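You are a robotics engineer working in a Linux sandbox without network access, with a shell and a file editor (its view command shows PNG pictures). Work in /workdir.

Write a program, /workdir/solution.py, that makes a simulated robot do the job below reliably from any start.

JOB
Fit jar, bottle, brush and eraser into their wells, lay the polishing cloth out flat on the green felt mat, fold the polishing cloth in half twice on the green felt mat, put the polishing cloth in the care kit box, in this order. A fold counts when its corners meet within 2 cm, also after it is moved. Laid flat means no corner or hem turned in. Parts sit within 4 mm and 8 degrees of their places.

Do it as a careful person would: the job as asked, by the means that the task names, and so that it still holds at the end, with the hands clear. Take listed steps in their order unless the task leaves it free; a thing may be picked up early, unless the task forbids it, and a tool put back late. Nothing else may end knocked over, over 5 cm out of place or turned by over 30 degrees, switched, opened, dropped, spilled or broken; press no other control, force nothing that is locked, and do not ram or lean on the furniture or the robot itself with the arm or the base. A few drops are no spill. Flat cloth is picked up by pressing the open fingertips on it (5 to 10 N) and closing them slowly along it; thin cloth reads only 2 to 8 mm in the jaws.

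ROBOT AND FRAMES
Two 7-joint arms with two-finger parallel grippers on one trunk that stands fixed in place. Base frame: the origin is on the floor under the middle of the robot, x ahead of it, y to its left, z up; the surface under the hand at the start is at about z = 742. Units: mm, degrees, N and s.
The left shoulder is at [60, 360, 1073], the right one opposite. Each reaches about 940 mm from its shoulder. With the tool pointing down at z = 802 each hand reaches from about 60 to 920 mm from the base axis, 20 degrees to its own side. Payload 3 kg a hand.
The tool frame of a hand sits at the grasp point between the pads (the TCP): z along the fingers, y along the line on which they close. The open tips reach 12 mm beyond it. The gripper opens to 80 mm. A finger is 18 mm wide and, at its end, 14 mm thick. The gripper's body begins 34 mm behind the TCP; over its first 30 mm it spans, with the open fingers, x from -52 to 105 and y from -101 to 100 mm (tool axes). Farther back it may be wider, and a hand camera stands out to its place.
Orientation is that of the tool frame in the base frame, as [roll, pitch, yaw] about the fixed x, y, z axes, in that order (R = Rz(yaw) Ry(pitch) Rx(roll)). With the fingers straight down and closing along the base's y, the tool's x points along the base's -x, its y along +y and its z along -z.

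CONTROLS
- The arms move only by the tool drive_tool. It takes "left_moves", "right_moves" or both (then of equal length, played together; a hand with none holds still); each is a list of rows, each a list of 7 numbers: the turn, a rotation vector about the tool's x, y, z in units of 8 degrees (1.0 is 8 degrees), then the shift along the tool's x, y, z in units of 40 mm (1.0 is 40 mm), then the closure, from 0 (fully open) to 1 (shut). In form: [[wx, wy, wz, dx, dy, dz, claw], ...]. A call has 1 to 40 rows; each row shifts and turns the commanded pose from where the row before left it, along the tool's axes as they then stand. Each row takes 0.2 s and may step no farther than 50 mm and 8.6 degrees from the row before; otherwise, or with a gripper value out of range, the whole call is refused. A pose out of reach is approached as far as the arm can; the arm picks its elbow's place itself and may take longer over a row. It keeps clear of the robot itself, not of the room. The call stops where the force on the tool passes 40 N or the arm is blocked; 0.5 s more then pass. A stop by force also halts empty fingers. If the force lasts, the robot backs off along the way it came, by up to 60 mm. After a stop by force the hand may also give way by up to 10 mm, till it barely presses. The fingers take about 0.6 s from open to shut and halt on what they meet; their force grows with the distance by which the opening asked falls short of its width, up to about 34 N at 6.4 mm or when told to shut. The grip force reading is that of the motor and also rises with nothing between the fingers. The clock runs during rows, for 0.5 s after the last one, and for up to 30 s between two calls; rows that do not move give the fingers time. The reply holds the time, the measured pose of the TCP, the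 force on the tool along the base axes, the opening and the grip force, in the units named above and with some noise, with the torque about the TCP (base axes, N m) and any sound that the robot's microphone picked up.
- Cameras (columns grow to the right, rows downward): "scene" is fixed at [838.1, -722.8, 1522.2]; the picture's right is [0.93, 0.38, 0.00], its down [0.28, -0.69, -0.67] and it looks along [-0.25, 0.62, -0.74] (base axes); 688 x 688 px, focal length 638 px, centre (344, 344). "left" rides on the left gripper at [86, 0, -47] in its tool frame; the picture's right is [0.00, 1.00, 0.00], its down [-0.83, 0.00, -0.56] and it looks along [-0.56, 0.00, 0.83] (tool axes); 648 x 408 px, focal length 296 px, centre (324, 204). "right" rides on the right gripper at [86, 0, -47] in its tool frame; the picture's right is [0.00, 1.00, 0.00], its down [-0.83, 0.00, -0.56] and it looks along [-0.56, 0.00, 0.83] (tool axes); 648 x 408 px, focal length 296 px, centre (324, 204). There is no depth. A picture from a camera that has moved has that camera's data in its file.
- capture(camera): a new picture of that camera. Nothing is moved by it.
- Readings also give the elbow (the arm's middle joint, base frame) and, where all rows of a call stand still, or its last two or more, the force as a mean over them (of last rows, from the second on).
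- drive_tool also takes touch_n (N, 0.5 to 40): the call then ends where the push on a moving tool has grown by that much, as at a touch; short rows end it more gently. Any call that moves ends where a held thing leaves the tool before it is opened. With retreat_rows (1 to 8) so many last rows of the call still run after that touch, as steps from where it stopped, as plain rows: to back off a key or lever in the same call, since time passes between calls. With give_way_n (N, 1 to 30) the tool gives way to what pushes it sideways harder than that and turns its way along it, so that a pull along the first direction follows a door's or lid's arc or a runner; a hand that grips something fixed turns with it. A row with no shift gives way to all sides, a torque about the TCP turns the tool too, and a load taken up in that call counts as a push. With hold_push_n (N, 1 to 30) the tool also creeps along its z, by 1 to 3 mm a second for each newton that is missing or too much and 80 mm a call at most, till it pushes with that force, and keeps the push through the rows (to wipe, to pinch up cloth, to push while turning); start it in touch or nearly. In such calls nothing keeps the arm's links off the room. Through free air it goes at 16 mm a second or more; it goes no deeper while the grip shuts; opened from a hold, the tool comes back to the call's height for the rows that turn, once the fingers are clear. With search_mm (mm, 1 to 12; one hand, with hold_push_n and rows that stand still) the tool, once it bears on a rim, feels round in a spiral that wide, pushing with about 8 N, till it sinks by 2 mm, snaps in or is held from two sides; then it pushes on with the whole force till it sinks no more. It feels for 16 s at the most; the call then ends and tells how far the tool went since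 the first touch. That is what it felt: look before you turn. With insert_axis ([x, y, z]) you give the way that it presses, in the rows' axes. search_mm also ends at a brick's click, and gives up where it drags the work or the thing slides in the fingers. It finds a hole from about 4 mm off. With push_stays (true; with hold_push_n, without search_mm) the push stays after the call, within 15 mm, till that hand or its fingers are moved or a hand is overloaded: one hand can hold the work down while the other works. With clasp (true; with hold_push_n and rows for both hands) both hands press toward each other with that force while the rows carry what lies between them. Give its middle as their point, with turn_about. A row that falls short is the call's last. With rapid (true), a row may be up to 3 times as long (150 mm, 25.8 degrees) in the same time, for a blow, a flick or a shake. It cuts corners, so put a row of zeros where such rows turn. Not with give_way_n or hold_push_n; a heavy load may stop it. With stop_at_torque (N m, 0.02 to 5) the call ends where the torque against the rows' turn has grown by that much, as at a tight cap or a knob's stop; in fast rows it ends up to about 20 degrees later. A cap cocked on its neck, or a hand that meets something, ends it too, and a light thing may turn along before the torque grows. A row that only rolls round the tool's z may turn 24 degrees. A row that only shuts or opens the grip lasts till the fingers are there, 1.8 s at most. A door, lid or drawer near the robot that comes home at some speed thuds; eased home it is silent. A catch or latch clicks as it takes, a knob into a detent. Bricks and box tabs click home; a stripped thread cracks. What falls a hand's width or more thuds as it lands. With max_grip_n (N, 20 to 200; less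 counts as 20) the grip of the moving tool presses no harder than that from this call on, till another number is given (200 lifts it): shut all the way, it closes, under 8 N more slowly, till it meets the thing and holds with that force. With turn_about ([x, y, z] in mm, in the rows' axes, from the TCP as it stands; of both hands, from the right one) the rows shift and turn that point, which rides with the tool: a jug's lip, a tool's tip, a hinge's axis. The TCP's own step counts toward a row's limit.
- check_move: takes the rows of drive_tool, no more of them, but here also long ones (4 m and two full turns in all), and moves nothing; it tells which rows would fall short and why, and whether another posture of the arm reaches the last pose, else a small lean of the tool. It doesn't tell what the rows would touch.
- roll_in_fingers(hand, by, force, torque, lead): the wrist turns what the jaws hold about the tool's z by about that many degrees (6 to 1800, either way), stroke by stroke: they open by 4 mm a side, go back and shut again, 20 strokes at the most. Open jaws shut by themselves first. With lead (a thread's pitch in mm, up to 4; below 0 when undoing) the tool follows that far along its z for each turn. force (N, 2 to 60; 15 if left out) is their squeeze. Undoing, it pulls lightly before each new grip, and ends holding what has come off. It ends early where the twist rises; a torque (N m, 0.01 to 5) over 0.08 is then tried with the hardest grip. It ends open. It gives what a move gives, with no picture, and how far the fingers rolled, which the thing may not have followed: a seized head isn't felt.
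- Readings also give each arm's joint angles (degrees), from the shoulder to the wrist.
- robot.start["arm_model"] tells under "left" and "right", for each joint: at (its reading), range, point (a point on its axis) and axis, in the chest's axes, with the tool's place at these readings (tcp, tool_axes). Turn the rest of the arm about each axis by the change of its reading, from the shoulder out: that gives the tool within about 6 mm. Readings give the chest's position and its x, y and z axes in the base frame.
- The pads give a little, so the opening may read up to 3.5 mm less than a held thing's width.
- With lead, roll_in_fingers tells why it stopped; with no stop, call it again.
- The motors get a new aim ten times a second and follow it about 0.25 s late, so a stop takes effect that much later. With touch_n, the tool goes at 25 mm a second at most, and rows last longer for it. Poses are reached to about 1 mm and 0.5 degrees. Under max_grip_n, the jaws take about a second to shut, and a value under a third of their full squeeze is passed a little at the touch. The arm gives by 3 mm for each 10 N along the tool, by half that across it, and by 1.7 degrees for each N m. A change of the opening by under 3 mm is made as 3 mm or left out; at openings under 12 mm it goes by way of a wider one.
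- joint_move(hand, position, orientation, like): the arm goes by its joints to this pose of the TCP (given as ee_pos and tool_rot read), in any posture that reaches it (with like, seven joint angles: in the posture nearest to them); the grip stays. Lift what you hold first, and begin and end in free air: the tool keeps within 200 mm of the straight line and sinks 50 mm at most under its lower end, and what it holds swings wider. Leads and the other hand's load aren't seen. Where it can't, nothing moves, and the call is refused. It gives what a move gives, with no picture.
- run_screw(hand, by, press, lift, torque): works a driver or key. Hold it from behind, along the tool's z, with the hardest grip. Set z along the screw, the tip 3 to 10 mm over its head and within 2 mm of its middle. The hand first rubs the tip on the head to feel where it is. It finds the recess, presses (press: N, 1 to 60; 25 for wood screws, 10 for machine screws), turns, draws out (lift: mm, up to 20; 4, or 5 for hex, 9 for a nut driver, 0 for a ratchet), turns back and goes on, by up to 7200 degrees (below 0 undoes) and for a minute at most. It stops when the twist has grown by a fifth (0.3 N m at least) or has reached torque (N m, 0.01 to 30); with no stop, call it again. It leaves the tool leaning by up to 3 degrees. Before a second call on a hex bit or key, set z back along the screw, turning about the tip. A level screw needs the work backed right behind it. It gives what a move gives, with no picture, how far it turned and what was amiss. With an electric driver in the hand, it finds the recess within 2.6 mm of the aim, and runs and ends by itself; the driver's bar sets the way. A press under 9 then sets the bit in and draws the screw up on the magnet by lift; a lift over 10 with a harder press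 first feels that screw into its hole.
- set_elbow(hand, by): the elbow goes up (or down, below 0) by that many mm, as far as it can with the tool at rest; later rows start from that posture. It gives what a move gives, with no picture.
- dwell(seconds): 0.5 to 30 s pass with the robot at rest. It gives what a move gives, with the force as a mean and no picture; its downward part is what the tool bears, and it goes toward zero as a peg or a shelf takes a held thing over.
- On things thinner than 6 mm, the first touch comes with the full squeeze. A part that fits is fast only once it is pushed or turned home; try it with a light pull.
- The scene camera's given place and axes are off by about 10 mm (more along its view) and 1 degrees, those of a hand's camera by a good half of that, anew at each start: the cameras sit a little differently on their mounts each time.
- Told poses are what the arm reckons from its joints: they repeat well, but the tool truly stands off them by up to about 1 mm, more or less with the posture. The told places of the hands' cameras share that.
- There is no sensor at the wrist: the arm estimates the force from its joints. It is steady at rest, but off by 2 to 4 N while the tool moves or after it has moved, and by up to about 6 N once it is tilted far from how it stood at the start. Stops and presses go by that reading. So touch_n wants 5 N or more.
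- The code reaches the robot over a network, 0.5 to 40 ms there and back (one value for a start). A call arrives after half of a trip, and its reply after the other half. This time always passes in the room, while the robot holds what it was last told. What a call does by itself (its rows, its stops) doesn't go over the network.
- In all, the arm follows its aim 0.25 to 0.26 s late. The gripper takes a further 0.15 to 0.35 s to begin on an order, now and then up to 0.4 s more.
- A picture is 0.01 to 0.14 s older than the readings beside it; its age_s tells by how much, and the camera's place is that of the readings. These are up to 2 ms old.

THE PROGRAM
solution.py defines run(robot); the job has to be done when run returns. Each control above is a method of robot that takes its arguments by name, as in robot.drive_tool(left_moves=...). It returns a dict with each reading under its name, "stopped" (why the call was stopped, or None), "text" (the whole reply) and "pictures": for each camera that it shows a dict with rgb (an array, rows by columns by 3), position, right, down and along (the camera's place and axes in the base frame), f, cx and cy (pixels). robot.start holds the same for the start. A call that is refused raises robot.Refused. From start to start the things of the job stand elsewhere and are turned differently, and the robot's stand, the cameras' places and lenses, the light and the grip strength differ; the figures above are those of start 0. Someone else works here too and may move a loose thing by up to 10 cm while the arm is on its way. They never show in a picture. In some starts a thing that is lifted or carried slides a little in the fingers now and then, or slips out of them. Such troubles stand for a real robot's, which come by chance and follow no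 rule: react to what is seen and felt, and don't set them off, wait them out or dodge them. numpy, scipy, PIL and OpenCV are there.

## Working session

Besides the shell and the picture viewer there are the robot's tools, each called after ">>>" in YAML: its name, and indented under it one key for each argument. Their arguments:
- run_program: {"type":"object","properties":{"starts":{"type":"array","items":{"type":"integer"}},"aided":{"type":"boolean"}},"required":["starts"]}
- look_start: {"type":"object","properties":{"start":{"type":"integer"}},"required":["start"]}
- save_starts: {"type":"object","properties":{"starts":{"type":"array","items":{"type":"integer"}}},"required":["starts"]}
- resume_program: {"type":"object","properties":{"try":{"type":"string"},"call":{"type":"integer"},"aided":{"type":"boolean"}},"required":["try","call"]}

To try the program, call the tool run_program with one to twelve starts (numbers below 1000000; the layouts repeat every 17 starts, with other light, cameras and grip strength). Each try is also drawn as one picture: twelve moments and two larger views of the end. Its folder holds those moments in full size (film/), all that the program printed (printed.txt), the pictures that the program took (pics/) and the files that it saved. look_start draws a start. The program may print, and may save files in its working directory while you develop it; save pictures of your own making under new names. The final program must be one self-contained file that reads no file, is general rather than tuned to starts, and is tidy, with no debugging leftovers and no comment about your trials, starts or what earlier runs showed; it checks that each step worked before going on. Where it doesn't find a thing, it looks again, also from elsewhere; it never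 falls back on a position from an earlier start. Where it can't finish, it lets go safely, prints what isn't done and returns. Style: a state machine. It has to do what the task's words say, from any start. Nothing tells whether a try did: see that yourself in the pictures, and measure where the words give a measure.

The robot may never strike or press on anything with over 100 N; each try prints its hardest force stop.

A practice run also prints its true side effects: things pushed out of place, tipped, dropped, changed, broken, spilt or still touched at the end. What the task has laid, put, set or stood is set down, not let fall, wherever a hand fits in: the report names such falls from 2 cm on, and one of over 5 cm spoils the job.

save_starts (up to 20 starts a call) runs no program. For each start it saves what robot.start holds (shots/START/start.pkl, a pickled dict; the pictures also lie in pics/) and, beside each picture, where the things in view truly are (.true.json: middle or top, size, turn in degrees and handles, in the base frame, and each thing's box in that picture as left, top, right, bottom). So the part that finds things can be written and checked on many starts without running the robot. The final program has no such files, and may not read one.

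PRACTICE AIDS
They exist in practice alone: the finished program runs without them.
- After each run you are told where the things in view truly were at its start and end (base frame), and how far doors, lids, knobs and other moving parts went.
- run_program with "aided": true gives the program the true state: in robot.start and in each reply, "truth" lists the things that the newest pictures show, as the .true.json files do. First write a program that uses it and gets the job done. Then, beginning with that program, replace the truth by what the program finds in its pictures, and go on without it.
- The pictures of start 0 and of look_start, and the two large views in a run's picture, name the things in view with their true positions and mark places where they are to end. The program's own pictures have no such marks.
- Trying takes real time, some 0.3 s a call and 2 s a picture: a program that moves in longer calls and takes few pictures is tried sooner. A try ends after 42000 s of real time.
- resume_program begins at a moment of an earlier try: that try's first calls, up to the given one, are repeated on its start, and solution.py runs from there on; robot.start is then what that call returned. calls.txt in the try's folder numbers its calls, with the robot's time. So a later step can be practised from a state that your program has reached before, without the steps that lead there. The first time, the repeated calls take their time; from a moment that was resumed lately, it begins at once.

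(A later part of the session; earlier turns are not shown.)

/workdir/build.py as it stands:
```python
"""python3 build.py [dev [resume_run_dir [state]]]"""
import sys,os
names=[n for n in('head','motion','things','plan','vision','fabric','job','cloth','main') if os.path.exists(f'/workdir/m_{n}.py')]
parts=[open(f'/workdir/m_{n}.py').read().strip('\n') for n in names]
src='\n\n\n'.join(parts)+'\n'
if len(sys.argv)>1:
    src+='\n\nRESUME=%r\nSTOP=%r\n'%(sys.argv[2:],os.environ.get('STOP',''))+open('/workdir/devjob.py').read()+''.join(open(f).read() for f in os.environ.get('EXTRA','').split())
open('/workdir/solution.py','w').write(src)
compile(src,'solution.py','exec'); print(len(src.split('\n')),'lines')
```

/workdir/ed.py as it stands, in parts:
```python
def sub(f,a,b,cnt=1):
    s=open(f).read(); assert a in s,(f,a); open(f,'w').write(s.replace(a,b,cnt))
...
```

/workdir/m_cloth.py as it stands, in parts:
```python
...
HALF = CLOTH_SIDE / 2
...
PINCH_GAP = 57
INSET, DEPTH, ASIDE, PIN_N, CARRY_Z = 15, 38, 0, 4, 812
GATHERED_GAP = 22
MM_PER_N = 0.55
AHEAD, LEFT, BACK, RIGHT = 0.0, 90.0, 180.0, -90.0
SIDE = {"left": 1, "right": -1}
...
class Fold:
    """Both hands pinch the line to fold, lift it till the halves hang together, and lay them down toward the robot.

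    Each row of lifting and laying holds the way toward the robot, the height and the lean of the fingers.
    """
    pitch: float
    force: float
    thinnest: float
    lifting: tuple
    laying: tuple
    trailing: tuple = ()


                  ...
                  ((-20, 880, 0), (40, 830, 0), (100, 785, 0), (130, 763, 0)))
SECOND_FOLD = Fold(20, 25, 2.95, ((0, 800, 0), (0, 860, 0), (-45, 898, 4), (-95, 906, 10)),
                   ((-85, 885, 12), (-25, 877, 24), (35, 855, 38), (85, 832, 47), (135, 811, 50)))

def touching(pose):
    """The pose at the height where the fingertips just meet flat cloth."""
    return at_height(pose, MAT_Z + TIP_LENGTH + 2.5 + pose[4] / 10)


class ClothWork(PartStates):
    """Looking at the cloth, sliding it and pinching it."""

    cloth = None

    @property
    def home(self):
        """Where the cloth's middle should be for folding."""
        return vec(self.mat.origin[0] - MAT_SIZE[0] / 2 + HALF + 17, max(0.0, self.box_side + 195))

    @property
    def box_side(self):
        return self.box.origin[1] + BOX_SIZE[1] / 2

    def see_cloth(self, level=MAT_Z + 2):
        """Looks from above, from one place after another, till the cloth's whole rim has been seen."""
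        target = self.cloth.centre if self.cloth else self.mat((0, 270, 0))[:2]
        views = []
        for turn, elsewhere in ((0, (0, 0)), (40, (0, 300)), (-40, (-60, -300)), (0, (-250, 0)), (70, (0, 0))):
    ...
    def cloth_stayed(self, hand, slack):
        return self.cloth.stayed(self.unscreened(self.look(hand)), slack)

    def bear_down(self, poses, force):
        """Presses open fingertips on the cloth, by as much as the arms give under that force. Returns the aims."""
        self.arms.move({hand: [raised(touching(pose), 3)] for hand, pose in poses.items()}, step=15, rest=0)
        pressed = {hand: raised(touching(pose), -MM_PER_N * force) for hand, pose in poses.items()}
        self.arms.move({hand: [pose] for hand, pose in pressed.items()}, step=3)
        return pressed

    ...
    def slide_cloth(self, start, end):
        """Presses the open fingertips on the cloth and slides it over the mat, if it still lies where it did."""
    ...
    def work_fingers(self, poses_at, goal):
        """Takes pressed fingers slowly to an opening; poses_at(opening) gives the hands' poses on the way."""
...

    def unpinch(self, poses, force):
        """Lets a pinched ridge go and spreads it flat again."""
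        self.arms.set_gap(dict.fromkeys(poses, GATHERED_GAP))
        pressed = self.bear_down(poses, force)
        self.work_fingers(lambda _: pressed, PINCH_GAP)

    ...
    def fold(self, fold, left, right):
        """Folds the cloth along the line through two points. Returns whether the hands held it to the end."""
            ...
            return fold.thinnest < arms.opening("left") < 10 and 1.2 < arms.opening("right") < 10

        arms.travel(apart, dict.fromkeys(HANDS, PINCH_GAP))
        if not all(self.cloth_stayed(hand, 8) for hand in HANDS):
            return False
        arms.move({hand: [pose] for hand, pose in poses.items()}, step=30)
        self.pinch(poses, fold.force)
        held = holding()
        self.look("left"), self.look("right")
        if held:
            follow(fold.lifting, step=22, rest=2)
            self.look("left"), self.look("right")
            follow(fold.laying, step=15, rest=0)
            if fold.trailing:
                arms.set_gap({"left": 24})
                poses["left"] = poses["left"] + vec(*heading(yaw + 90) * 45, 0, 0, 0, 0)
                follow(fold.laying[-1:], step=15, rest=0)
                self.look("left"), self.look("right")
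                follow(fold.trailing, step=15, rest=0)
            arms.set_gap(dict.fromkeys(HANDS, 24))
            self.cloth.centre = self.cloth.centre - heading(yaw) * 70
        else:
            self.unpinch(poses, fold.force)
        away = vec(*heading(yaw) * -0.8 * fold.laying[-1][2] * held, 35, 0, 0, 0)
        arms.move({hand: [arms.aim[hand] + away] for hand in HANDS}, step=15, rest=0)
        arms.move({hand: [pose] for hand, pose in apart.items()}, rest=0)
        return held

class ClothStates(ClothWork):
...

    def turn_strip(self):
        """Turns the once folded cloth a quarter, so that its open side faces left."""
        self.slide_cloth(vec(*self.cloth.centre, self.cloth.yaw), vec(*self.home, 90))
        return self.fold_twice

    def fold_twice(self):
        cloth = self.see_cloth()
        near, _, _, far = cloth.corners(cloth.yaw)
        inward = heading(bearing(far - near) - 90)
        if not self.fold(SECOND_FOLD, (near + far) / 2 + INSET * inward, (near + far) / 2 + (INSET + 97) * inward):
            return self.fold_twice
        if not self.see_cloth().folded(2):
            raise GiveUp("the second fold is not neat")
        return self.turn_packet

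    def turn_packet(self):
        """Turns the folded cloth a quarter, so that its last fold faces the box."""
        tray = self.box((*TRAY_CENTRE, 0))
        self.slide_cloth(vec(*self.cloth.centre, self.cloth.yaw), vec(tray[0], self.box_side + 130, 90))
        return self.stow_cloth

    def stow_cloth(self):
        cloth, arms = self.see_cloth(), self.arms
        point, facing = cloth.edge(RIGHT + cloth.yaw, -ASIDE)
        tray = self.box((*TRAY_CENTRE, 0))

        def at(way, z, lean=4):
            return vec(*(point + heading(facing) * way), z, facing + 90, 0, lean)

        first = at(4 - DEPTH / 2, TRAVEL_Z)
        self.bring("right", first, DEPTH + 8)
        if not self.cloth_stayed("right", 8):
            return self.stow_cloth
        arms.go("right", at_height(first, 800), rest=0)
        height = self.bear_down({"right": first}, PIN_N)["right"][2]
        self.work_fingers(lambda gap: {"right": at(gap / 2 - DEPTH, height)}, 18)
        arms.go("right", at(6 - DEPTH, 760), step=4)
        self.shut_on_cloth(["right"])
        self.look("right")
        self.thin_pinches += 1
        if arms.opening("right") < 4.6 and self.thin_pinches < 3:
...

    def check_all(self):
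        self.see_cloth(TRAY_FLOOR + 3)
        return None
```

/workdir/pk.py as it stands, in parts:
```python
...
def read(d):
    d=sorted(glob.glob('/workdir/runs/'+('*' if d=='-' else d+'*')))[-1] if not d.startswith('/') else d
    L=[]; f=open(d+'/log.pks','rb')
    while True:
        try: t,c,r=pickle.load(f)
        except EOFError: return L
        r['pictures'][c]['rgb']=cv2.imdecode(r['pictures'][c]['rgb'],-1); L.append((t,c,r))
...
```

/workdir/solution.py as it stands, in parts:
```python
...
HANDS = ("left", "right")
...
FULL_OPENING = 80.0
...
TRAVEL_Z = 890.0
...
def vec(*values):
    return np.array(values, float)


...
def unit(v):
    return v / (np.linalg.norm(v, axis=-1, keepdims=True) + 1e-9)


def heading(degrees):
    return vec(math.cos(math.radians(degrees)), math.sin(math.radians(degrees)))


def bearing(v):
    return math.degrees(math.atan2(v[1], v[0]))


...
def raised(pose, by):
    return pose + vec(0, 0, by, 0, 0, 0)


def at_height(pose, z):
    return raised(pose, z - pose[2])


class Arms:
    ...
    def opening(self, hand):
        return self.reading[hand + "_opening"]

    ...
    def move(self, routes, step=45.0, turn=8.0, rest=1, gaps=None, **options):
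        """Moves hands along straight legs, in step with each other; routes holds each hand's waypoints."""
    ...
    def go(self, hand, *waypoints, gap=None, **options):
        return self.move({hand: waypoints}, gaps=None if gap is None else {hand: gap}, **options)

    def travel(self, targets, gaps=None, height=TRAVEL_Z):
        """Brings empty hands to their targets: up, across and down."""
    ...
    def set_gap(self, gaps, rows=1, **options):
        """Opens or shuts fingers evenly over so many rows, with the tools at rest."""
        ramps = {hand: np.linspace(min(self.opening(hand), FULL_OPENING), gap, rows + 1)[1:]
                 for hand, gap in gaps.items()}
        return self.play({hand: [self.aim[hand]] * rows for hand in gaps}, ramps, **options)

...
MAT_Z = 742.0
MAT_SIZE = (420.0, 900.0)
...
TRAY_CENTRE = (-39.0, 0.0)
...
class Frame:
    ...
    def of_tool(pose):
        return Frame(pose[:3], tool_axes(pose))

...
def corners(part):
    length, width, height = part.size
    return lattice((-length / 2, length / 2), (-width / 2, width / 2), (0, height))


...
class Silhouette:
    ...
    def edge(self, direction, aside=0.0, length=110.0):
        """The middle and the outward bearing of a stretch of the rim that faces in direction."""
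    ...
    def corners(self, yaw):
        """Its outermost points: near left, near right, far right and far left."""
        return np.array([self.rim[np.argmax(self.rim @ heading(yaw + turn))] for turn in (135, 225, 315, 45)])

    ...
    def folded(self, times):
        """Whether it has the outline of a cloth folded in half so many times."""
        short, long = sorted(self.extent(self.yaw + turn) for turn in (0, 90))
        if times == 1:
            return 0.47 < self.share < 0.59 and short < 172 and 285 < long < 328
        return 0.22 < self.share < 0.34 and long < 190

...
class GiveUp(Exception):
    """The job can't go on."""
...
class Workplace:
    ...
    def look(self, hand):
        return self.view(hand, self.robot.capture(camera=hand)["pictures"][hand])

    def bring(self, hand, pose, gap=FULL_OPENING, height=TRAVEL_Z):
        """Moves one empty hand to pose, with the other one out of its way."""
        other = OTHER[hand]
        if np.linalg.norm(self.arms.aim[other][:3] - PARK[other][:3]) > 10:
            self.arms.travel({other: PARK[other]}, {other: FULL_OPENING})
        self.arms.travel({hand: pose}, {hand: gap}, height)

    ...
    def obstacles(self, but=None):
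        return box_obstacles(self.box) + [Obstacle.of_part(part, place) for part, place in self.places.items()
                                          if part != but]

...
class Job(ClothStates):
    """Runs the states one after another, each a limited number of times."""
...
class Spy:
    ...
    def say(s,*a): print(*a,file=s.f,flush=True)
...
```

```bash
cd /workdir && cp m_cloth.py old_cloth2.txt && cat ed.py && cat > /tmp/e.py <<'EOF'
import re
s=open('/workdir/m_cloth.py').read()
a=s.index('    def turn_strip(self):'); b=s.index('    def check_all(self):')
new='''    def turn_strip(self):
        """Turns the once folded cloth a quarter, so that its open side faces left and one end lies at the mat's edge."""
        self.slide_cloth(vec(*self.cloth.centre, self.cloth.yaw), vec(self.mat_edge + 8 + HALF, self.home[1], 90))
        return self.line_up_strip

    def line_up_strip(self):
        cloth = self.see_cloth()
        end, _ = cloth.edge(BACK + cloth.yaw)
        goal = vec(self.mat_edge + 6, self.home[1])
        if np.all(np.abs(end - goal) < (10, 30)) and abs(cloth.yaw) < 5:
            return self.fold_twice
        self.slide_cloth(vec(*end + heading(cloth.yaw) * 110, cloth.yaw), vec(*goal + (110, 0), 0))
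        return self.line_up_strip

    def fold_twice(self):
        """Takes both layers of the near end, with the outer fingers below the mat's edge, and lays it on the far end."""
        cloth, arms = self.cloth, self.arms
        near_left, near_right, far_right, far_left = cloth.corners(cloth.yaw)
        along, across = unit(far_left + far_right - near_left - near_right), unit(near_right - near_left)
        points = {"left": near_left + INSETS[0] * across, "right": near_right - INSETS[1] * across}
        start = min(-8, *(self.mat_edge - 4 - point[0] for point in points.values()))

        def at(way, z, lean):
            return {hand: vec(*point + along * way, z, bearing(along) - 90 * SIDE[hand], 20, SIDE[hand] * lean)
                    for hand, point in points.items()}

        def follow(*rows, **options):
            arms.move({hand: [at(*row)[hand] for row in rows] for hand in HANDS}, **options)

        def open_by(gap):
            return at(start + gap / 2, MAT_Z + 45, math.degrees(STEP / (max(gap, 16) + 14)))

        gap = min(FULL_OPENING, HEM - start)
        apart = {hand: at_height(pose, TRAVEL_Z) - vec(*heading(pose[3]) * 50, 0, 0, 0, 0) for hand, pose in open_by(gap).items()}
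        arms.travel(apart, dict.fromkeys(HANDS, gap))
        if not all(self.cloth_stayed(hand, 8) for hand in HANDS):
            return self.line_up_strip
        self.clamp(open_by, gap, 10)
        self.show("shut", *HANDS)
        follow((start, 768, 7), (start - 15, 778, 10), step=12, rest=2)
        self.show("drawn", *HANDS)
        held = 2.9 < arms.opening("left") < 10 and 1.2 < arms.opening("right") < 10
        if held:
            end = start - 15 + LANDING - 2 * (gap + start)
            middle = (start - 15 + end) / 2
            follow((start, 803, 10), (middle - 42, 832, 5), (middle + 10, 838, -5), (middle + 50, 826, -15), step=15)
            self.show("over", *HANDS)
            follow((end - 12, 797, -20), (end, 772, -20), step=15)
            self.show("down", *HANDS)
            arms.set_gap(dict.fromkeys(HANDS, 28))
            follow((end + 25, 800, -15), (end + 30, 840, -5), step=12, rest=0)
            cloth.centre = cloth.centre + along * 20
        else:
            follow((start + 30, 775, 5), (start + 50, 762, 3), step=12)
            arms.set_gap(dict.fromkeys(HANDS, 40))
            follow((start + 50, 830, 3), step=20, rest=0)
        arms.move({hand: [at_height(pose, TRAVEL_Z) - vec(*heading(pose[3]) * 50, 0, 0, 0, 0)]
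                   for hand, pose in arms.aim.items()}, rest=0)
        if not held:
            return self.line_up_strip
        if not self.see_cloth().folded(2):
            raise GiveUp("the second fold is not neat")
        return self.turn_packet

    def turn_packet(self):
        """Turns the folded cloth a quarter, so that its last fold faces the box."""
        tray = self.box((*TRAY_CENTRE, 0))
        self.slide_cloth(vec(*self.cloth.centre, self.cloth.yaw + TURN), vec(tray[0], self.box_side + 130, 90 + TURN))
        return self.stow_cloth

    def stow_cloth(self):
        cloth, arms = self.see_cloth(), self.arms
        point, facing = cloth.edge(RIGHT + cloth.yaw, -ASIDE)
        tray = self.box((*TRAY_CENTRE, 0))

        def at(way, z, lean):
            return vec(*(point + heading(facing) * way), z, facing + 90, 0, lean)

        def open_by(gap):
            return {"right": at(gap / 2 - DEPTH, MAT_Z + 45, math.degrees(4 / (max(gap, 16) + 14)))}

        self.bring("right", at_height(open_by(DEPTH + 8)["right"], TRAVEL_Z), DEPTH + 8)
        if not self.cloth_stayed("right", 8):
            return self.stow_cloth
        self.clamp(open_by, DEPTH + 8, PIN_N)
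        self.show("shut", "right")

        def over_tray(way, z):
            return vec(*self.box((TRAY_CENTRE[0] - ASIDE - 5, DEPTH - 32 - way, 0))[:2], z, self.box.yaw, 0, 30)

        arms.go("right", at(10 - DEPTH, 785, 10), at(30 - DEPTH, CARRY_Z, 20), step=15)
        self.show("lifted", "right")
        arms.go("right", over_tray(-65, CARRY_Z), over_tray(13, CARRY_Z), over_tray(45, 805), over_tray(60, 790), step=15)
        self.show("laid", "right")
        arms.set_gap({"right": 24})
        arms.go("right", over_tray(80, 825), step=15)
        self.cloth.centre = tray[:2]
        return self.check_all

'''
s=s[:a]+new+s[b:]
s=s.replace('INSET, DEPTH, ASIDE, PIN_N, CARRY_Z = 15, 38, 0, 4, 812','INSETS, DEPTH, ASIDE, PIN_N, CARRY_Z = (18, 36), 38, 0, 8, 812\nHEM, STEP, LANDING, TURN = 48, 3.4, 305, 0')
s=s.replace('''    def unpinch(self''','''    def clamp(self, poses_at, gap, force):
        """Pins the cloth with one fingertip and shuts the other against it; poses_at(opening) gives the hands' poses."""
        arms = self.arms

        def pressed(opening):
            return {hand: raised(touching(pose), -MM_PER_N * force) for hand, pose in poses_at(opening).items()}

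        arms.move({hand: [pose] for hand, pose in poses_at(gap).items()}, step=30, rest=0)
        hands = self.bear_down(poses_at(gap), force)
        self.work_fingers(pressed, 17)
        for _ in range(4):
            shut = {hand: [pose] for hand, pose in pressed(5).items()}
            if not arms.move(shut, gaps=dict.fromkeys(hands, 0), rest=4, max_grip_n=200):
                break

    def unpinch(self''')
s=s.replace('''    @property
    def box_side(self):''','''    @property
    def mat_edge(self):
        return self.mat((-MAT_SIZE[0] / 2, self.home[1] - self.mat.origin[1], 0))[0]

    @property
    def box_side(self):''')
s=s.replace('''        self.look("left"), self.look("right")
        if held:
            follow(fold.lifting, step=22, rest=2)
            self.look("left"), self.look("right")
''','''        if held:
            follow(fold.lifting, step=22, rest=2)
''')
a=s.index('            if fold.trailing:'); b=s.index('            arms.set_gap(dict.fromkeys(HANDS, 24))')
s=s[:a]+s[b:]
s=s.replace('    trailing: tuple = ()\n','')
a=s.index('SECOND_FOLD ='); b=s.index('\n\ndef touching')
s=s[:a]+s[b:]
open('/workdir/m_cloth.py','w').write(s)
EOF
python3 /tmp/e.py
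cat > x4.py <<'EOF'

def show(self,tag,*hands):
    old=SPY.tag; SPY.tag=tag; SPY.known.pop('polishing cloth',None)
    for h in hands: self.look(h) if h in HANDS else self.robot.capture(camera=h)
    t=SPY.known.get('polishing cloth'); SPY.tag=old
    SPY.say('   @',tag,t and t[0],t and t[-1],'o',[self.arms.opening(h) for h in hands if h in HANDS],self.arms.pose(hands[0])[:3].round().astype(int).tolist())
Job.show=show
EOF
cat > dry.py <<'EOF'
"""python3 dry.py RUN state [state...]: runs states of solution.py on a kinematic stand-in, with the cloth as the snapshot had it"""
import sys,glob,os,numpy as np,types
from scipy.spatial.transform import Rotation as R
os.makedirs('/tmp/dry_start5',exist_ok=True); os.chdir('/tmp/dry_start5')
G={'__name__':'solution'}; m=types.ModuleType('solution'); sys.modules['solution']=m; G=m.__dict__
exec(compile(open('/workdir/solution.py').read(),'solution.py','exec'),G)
class Fake:
    class Refused(Exception): pass
    def __init__(s): s.n=0
    def drive_tool(s,**k):
        r=dict(s.start); s.n+=1; out=[]
        for h in('left','right'):
            rows=k.get(h+'_moves')
            if not rows: continue
            p=np.array(r[h+'_ee_pos']); A=R.from_euler('xyz',r[h+'_tool_rot'],degrees=True).as_matrix(); worst=999; low=999
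            for row in rows:
                assert np.linalg.norm(row[:3])*8<=8.6 and np.linalg.norm(row[3:6])*40<=50,row
                p=p+A@row[3:6]*40; A=A@R.from_rotvec(np.array(row[:3])*8,degrees=True).as_matrix()
                pose=G['pose_from'](p,A,s.job.arms.aim[h][3]); worst=min(worst,G['reach_margin'](h,pose))
                low=min(low,G['clearance'](G['Frame'].of_tool(pose)(G['HAND_BODY']),s.job.obstacles()),G['Frame'].of_tool(pose)(G['HAND_BODY'])[:,2].min()-742)
            r[h+'_ee_pos']=p.tolist(); r[h+'_tool_rot']=R.from_matrix(A).as_euler('xyz',degrees=True).tolist(); r[h+'_opening']=max(4.4,80*(1-rows[-1][6]))
            out.append('%s %s o%.0f reach %.0f body %.0f'%(h[0],pose.round().astype(int).tolist(),r[h+'_opening'],worst,low))
        r['stopped']=None; r['text']=''; s.start=r; print(s.n,len(rows or k['left_moves']),*out); return r
f=Fake()
def snap(name): return G['unpick'](open(sorted(glob.glob('/workdir/runs/%s*/snap_*_%s.pkl'%(sys.argv[1],name)))[-1],'rb'),f)[1]
for a in sys.argv[2:]:
    state,_,src=a.partition(':'); d=snap(src or state); f.start=d['arms'].reading
    job=G['Job'].__new__(G['Job']); job.__dict__.update(d); f.job=job
    job.see_cloth=lambda *a: job.cloth; job.cloth_stayed=lambda *a: True; job.show=lambda *a: print('   ',a); job.look=lambda h: None
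    print('==',state,job.cloth.centre,job.cloth.yaw)
    try: print('->',getattr(job,state)())
    except G['GiveUp'] as e: print('GiveUp',e)
EOF
EXTRA="x4.py" python3 build.py dev; ls runs/074_start93/snap* | tail -7; python3 - <<'EOF'
import pickle,glob
EOF
python3 dry.py 074_start93 turn_strip 2>&1 | cut -c1-200
```

```text
def sub(f,a,b,cnt=1):
    s=open(f).read(); assert a in s,(f,a); open(f,'w').write(s.replace(a,b,cnt))
def between(f,a,b,new):
    s=open(f).read(); i=s.index(a); j=s.index(b,i) if b else len(s); open(f,'w').write(s[:i]+new+s[j:])
1793 lines
runs/074_start93/snap_63.9_009_carry_part.pkl
runs/074_start93/snap_69.2_010_insert_part.pkl
runs/074_start93/snap_78.2_011_let_go.pkl
runs/074_start93/snap_80.9_012_choose_part.pkl
runs/074_start93/snap_80.9_013_take_part.pkl
runs/074_start93/snap_91.2_014_carry_part.pkl
runs/074_start93/snap_97.2_015_insert_part.pkl
== turn_strip [646.7  30.4] -0.584625244140625
1 1 r [584, 23, 1031, 18, -10, 0] o80 reach 84 body 239
2 12 r [430, -440, 1000, 0, 0, 0] o80 reach 122 body 211
3 1 l [430, 421, 1002, 0, 0, 0] o80 reach 229 body 294
4 24 l [647, 30, 890, 179, 0, 0] o80 reach -207 body 156
5 2 l [647, 30, 802, -181, 0, 0] o80 reach 87 body 94
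6 3 l [647, 30, 760, -181, 0, 0] o80 reach 87 body 52
7 4 l [647, 30, 753, -181, 0, 0] o80 reach 87 body 45
8 19 l [708, 28, 753, -90, 0, 0] o80 reach 56 body 45
9 2 l [708, 28, 803, -90, 0, 0] o80 reach 60 body 70
-> <bound method ClothStates.line_up_strip of <solution.Job object at 0x7f67c83af8c0>>
```

```bash
cd /workdir && python3 - <<'EOF'
from ed import sub
sub('dry.py',"    state,_,src=a.partition(':'); d=snap(src or state); f.start=d['arms'].reading\n","""    state,src,mv=(a+'::').split(':')[:3]; d=snap(src or state); f.start=d['arms'].reading
    if mv:
        t,x,y=map(float,mv.split(',')); c=d['cloth']; M=G['turned'](t)[:2,:2]
        c.rim=(c.rim-c.centre)@M.T+(x,y); c.points=(c.points-c.centre)@M.T+(x,y); c.centre=np.array([x,y])
""")
EOF
python3 dry.py 074_start93 line_up_strip:turn_strip:90,712,28 fold_twice:turn_strip:90,712,28 turn_packet stow_cloth:turn_packet:90,666,-40 2>&1 | cut -c1-200
```

```text
== line_up_strip [712.  28.] -0.584625244140625
-> <bound method ClothStates.fold_twice of <solution.Job object at 0x7f9957dab8c0>>
== fold_twice [712.  28.] -0.584625244140625
1 1 l [430, 421, 1002, 0, 0, 0] o80 reach 229 body 294 r [584, 23, 1031, 18, -10, 0] o80 reach 84 body 239
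2 13 l [575, 134, 890, -90, 20, 3] o59 reach 236 body 143 r [574, -65, 890, 90, 20, -3] o59 reach 100 body 117
3 4 l [575, 84, 787, -90, 20, 3] o59 reach 235 body 40 r [575, -15, 787, 90, 20, -3] o59 reach 206 body 39
4 2 l [575, 84, 762, -90, 20, 3] o59 reach 229 body 15 r [575, -15, 762, 90, 20, -3] o59 reach 200 body 15
5 4 l [575, 84, 753, -90, 20, 3] o59 reach 226 body 6 r [575, -15, 753, 90, 20, -3] o59 reach 197 body 6
6 8 l [554, 84, 753, -90, 20, 6] o17 reach 229 body 5 r [554, -15, 753, 90, 20, -6] o17 reach 200 body 5
7 5 l [548, 84, 753, -90, 20, 6] o4 reach 257 body 4 r [548, -15, 753, 90, 20, -6] o4 reach 228 body 4
    ('shut', 'left', 'right')
8 6 l [530, 85, 778, -90, 20, 10] o4 reach 257 body 12 r [530, -14, 778, 90, 20, -10] o4 reach 231 body 12
    ('drawn', 'left', 'right')
9 14 l [685, 83, 826, -90, 20, -15] o4 reach 81 body 40 r [685, -16, 826, 90, 20, 15] o4 reach 60 body 38
    ('over', 'left', 'right')
10 7 l [739, 83, 772, -90, 20, -20] o4 reach 5 body 17 r [739, -16, 772, 90, 20, 20] o4 reach -14 body 17
    ('down', 'left', 'right')
11 1 l [739, 83, 772, -90, 20, -20] o28 reach 5 body 17 r [739, -16, 772, 90, 20, 20] o28 reach -14 body 17
12 8 l [769, 83, 840, -90, 20, -5] o28 reach 3 body 25 r [769, -16, 840, 90, 20, 5] o28 reach -16 body 25
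13 2 l [769, 133, 890, -90, 20, -5] o28 reach 44 body 117 r [769, -66, 890, 90, 20, 5] o28 reach 26 body 66
GiveUp the second fold is not neat
== turn_packet [632.4   1.3] -5.042449951171875
14 1 r [584, 10, 1031, 17, -10, 0] o80 reach 91 body 230
15 5 r [632, 1, 890, -5, 0, 0] o80 reach 102 body 156
16 2 r [632, 1, 802, -5, 0, 0] o80 reach 114 body 68
17 3 r [632, 1, 760, -5, 0, 0] o80 reach 108 body 52
18 4 r [632, 1, 753, -5, 0, 0] o80 reach 106 body 45
19 20 r [665, -37, 753, 90, 0, 0] o80 reach 98 body 22
20 2 r [665, -37, 803, 90, 0, 0] o80 reach 102 body 44
-> <bound method ClothStates.stow_cloth of <solution.Job object at 0x7f994c8607d0>>
== stow_cloth [666. -40.] -5.042449951171875
21 1 r [584, 10, 1031, 17, -10, 0] o80 reach 91 body 230
22 6 r [659, -108, 890, -1, 0, 4] o46 reach 108 body 119
23 4 r [659, -108, 787, -1, 0, 4] o46 reach 143 body 46
24 2 r [659, -108, 760, -1, 0, 4] o46 reach 139 body 20
25 4 r [659, -108, 752, -1, 0, 4] o46 reach 137 body 14
26 6 r [659, -93, 752, -1, 0, 7] o17 reach 136 body 8
27 5 r [660, -87, 752, -1, 0, 8] o4 reach 134 body 8
    ('shut', 'right')
28 7 r [659, -115, 812, -1, 0, 20] o4 reach 138 body 16
    ('lifted', 'right')
29 18 r [660, -324, 790, 0, 0, 30] o4 reach 171 body 20
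    ('laid', 'right')
30 1 r [660, -324, 790, 0, 0, 30] o24 reach 181 body 20
31 4 r [660, -344, 825, 0, 0, 30] o24 reach 183 body 32
-> <bound method ClothStates.check_all of <solution.Job object at 0x7f994d91efd0>>
```

```bash
cd /workdir && python3 - <<'EOF'
from ed import sub
sub('m_cloth.py',"(start - 15, 778, 10), step=12","(start - 30, 778, 10), step=12")
sub('m_cloth.py',"end = start - 15 + LANDING","end = start - 30 + LANDING")
sub('m_cloth.py',"middle = (start - 15 + end) / 2","middle = (start - 30 + end) / 2")
sub('m_cloth.py',"follow((start, 803, 10), (middle","follow((start - 15, 803, 10), (middle")
sub('m_cloth.py',"follow((end - 12, 797, -20), (end, 772, -20), step=15)","follow((end - 12, 797, -18), (end, 772, -18), step=15)")
sub('m_cloth.py',"(end + 25, 800, -15), (end + 30, 840, -5)","(end + 25, 800, -12), (end + 30, 840, 0)")
EOF
cat > x3.py <<'EOF'
N=int(os.getcwd().split('start')[-1])%12
HEM=(44,54)[N%2]; DEPTH=(28,38,48)[N//2%3]
print('VARIANT HEM',HEM,'DEPTH',DEPTH)
EOF
EXTRA="x4.py x3.py" python3 build.py dev; python3 dry.py 074_start93 fold_twice:turn_strip:90,712,28 | cut -c1-200 | tail -9
```

```text
1796 lines
    ('drawn', 'left', 'right')
9 14 l [664, 83, 826, -90, 20, -15] o4 reach 101 body 40 r [664, -16, 826, 90, 20, 15] o4 reach 79 body 40
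    ('over', 'left', 'right')
10 7 l [712, 83, 772, -90, 20, -18] o4 reach 38 body 18 r [712, -16, 772, 90, 20, 18] o4 reach 18 body 18
    ('down', 'left', 'right')
11 1 l [712, 83, 772, -90, 20, -18] o28 reach 38 body 18 r [712, -16, 772, 90, 20, 18] o28 reach 18 body 18
12 8 l [742, 83, 840, -90, 20, 0] o28 reach 39 body 26 r [742, -16, 840, 90, 20, 0] o28 reach 19 body 26
13 2 l [742, 133, 890, -90, 20, 0] o28 reach 87 body 119 r [742, -66, 890, 90, 20, 0] o28 reach 68 body 68
GiveUp the second fold is not neat
```

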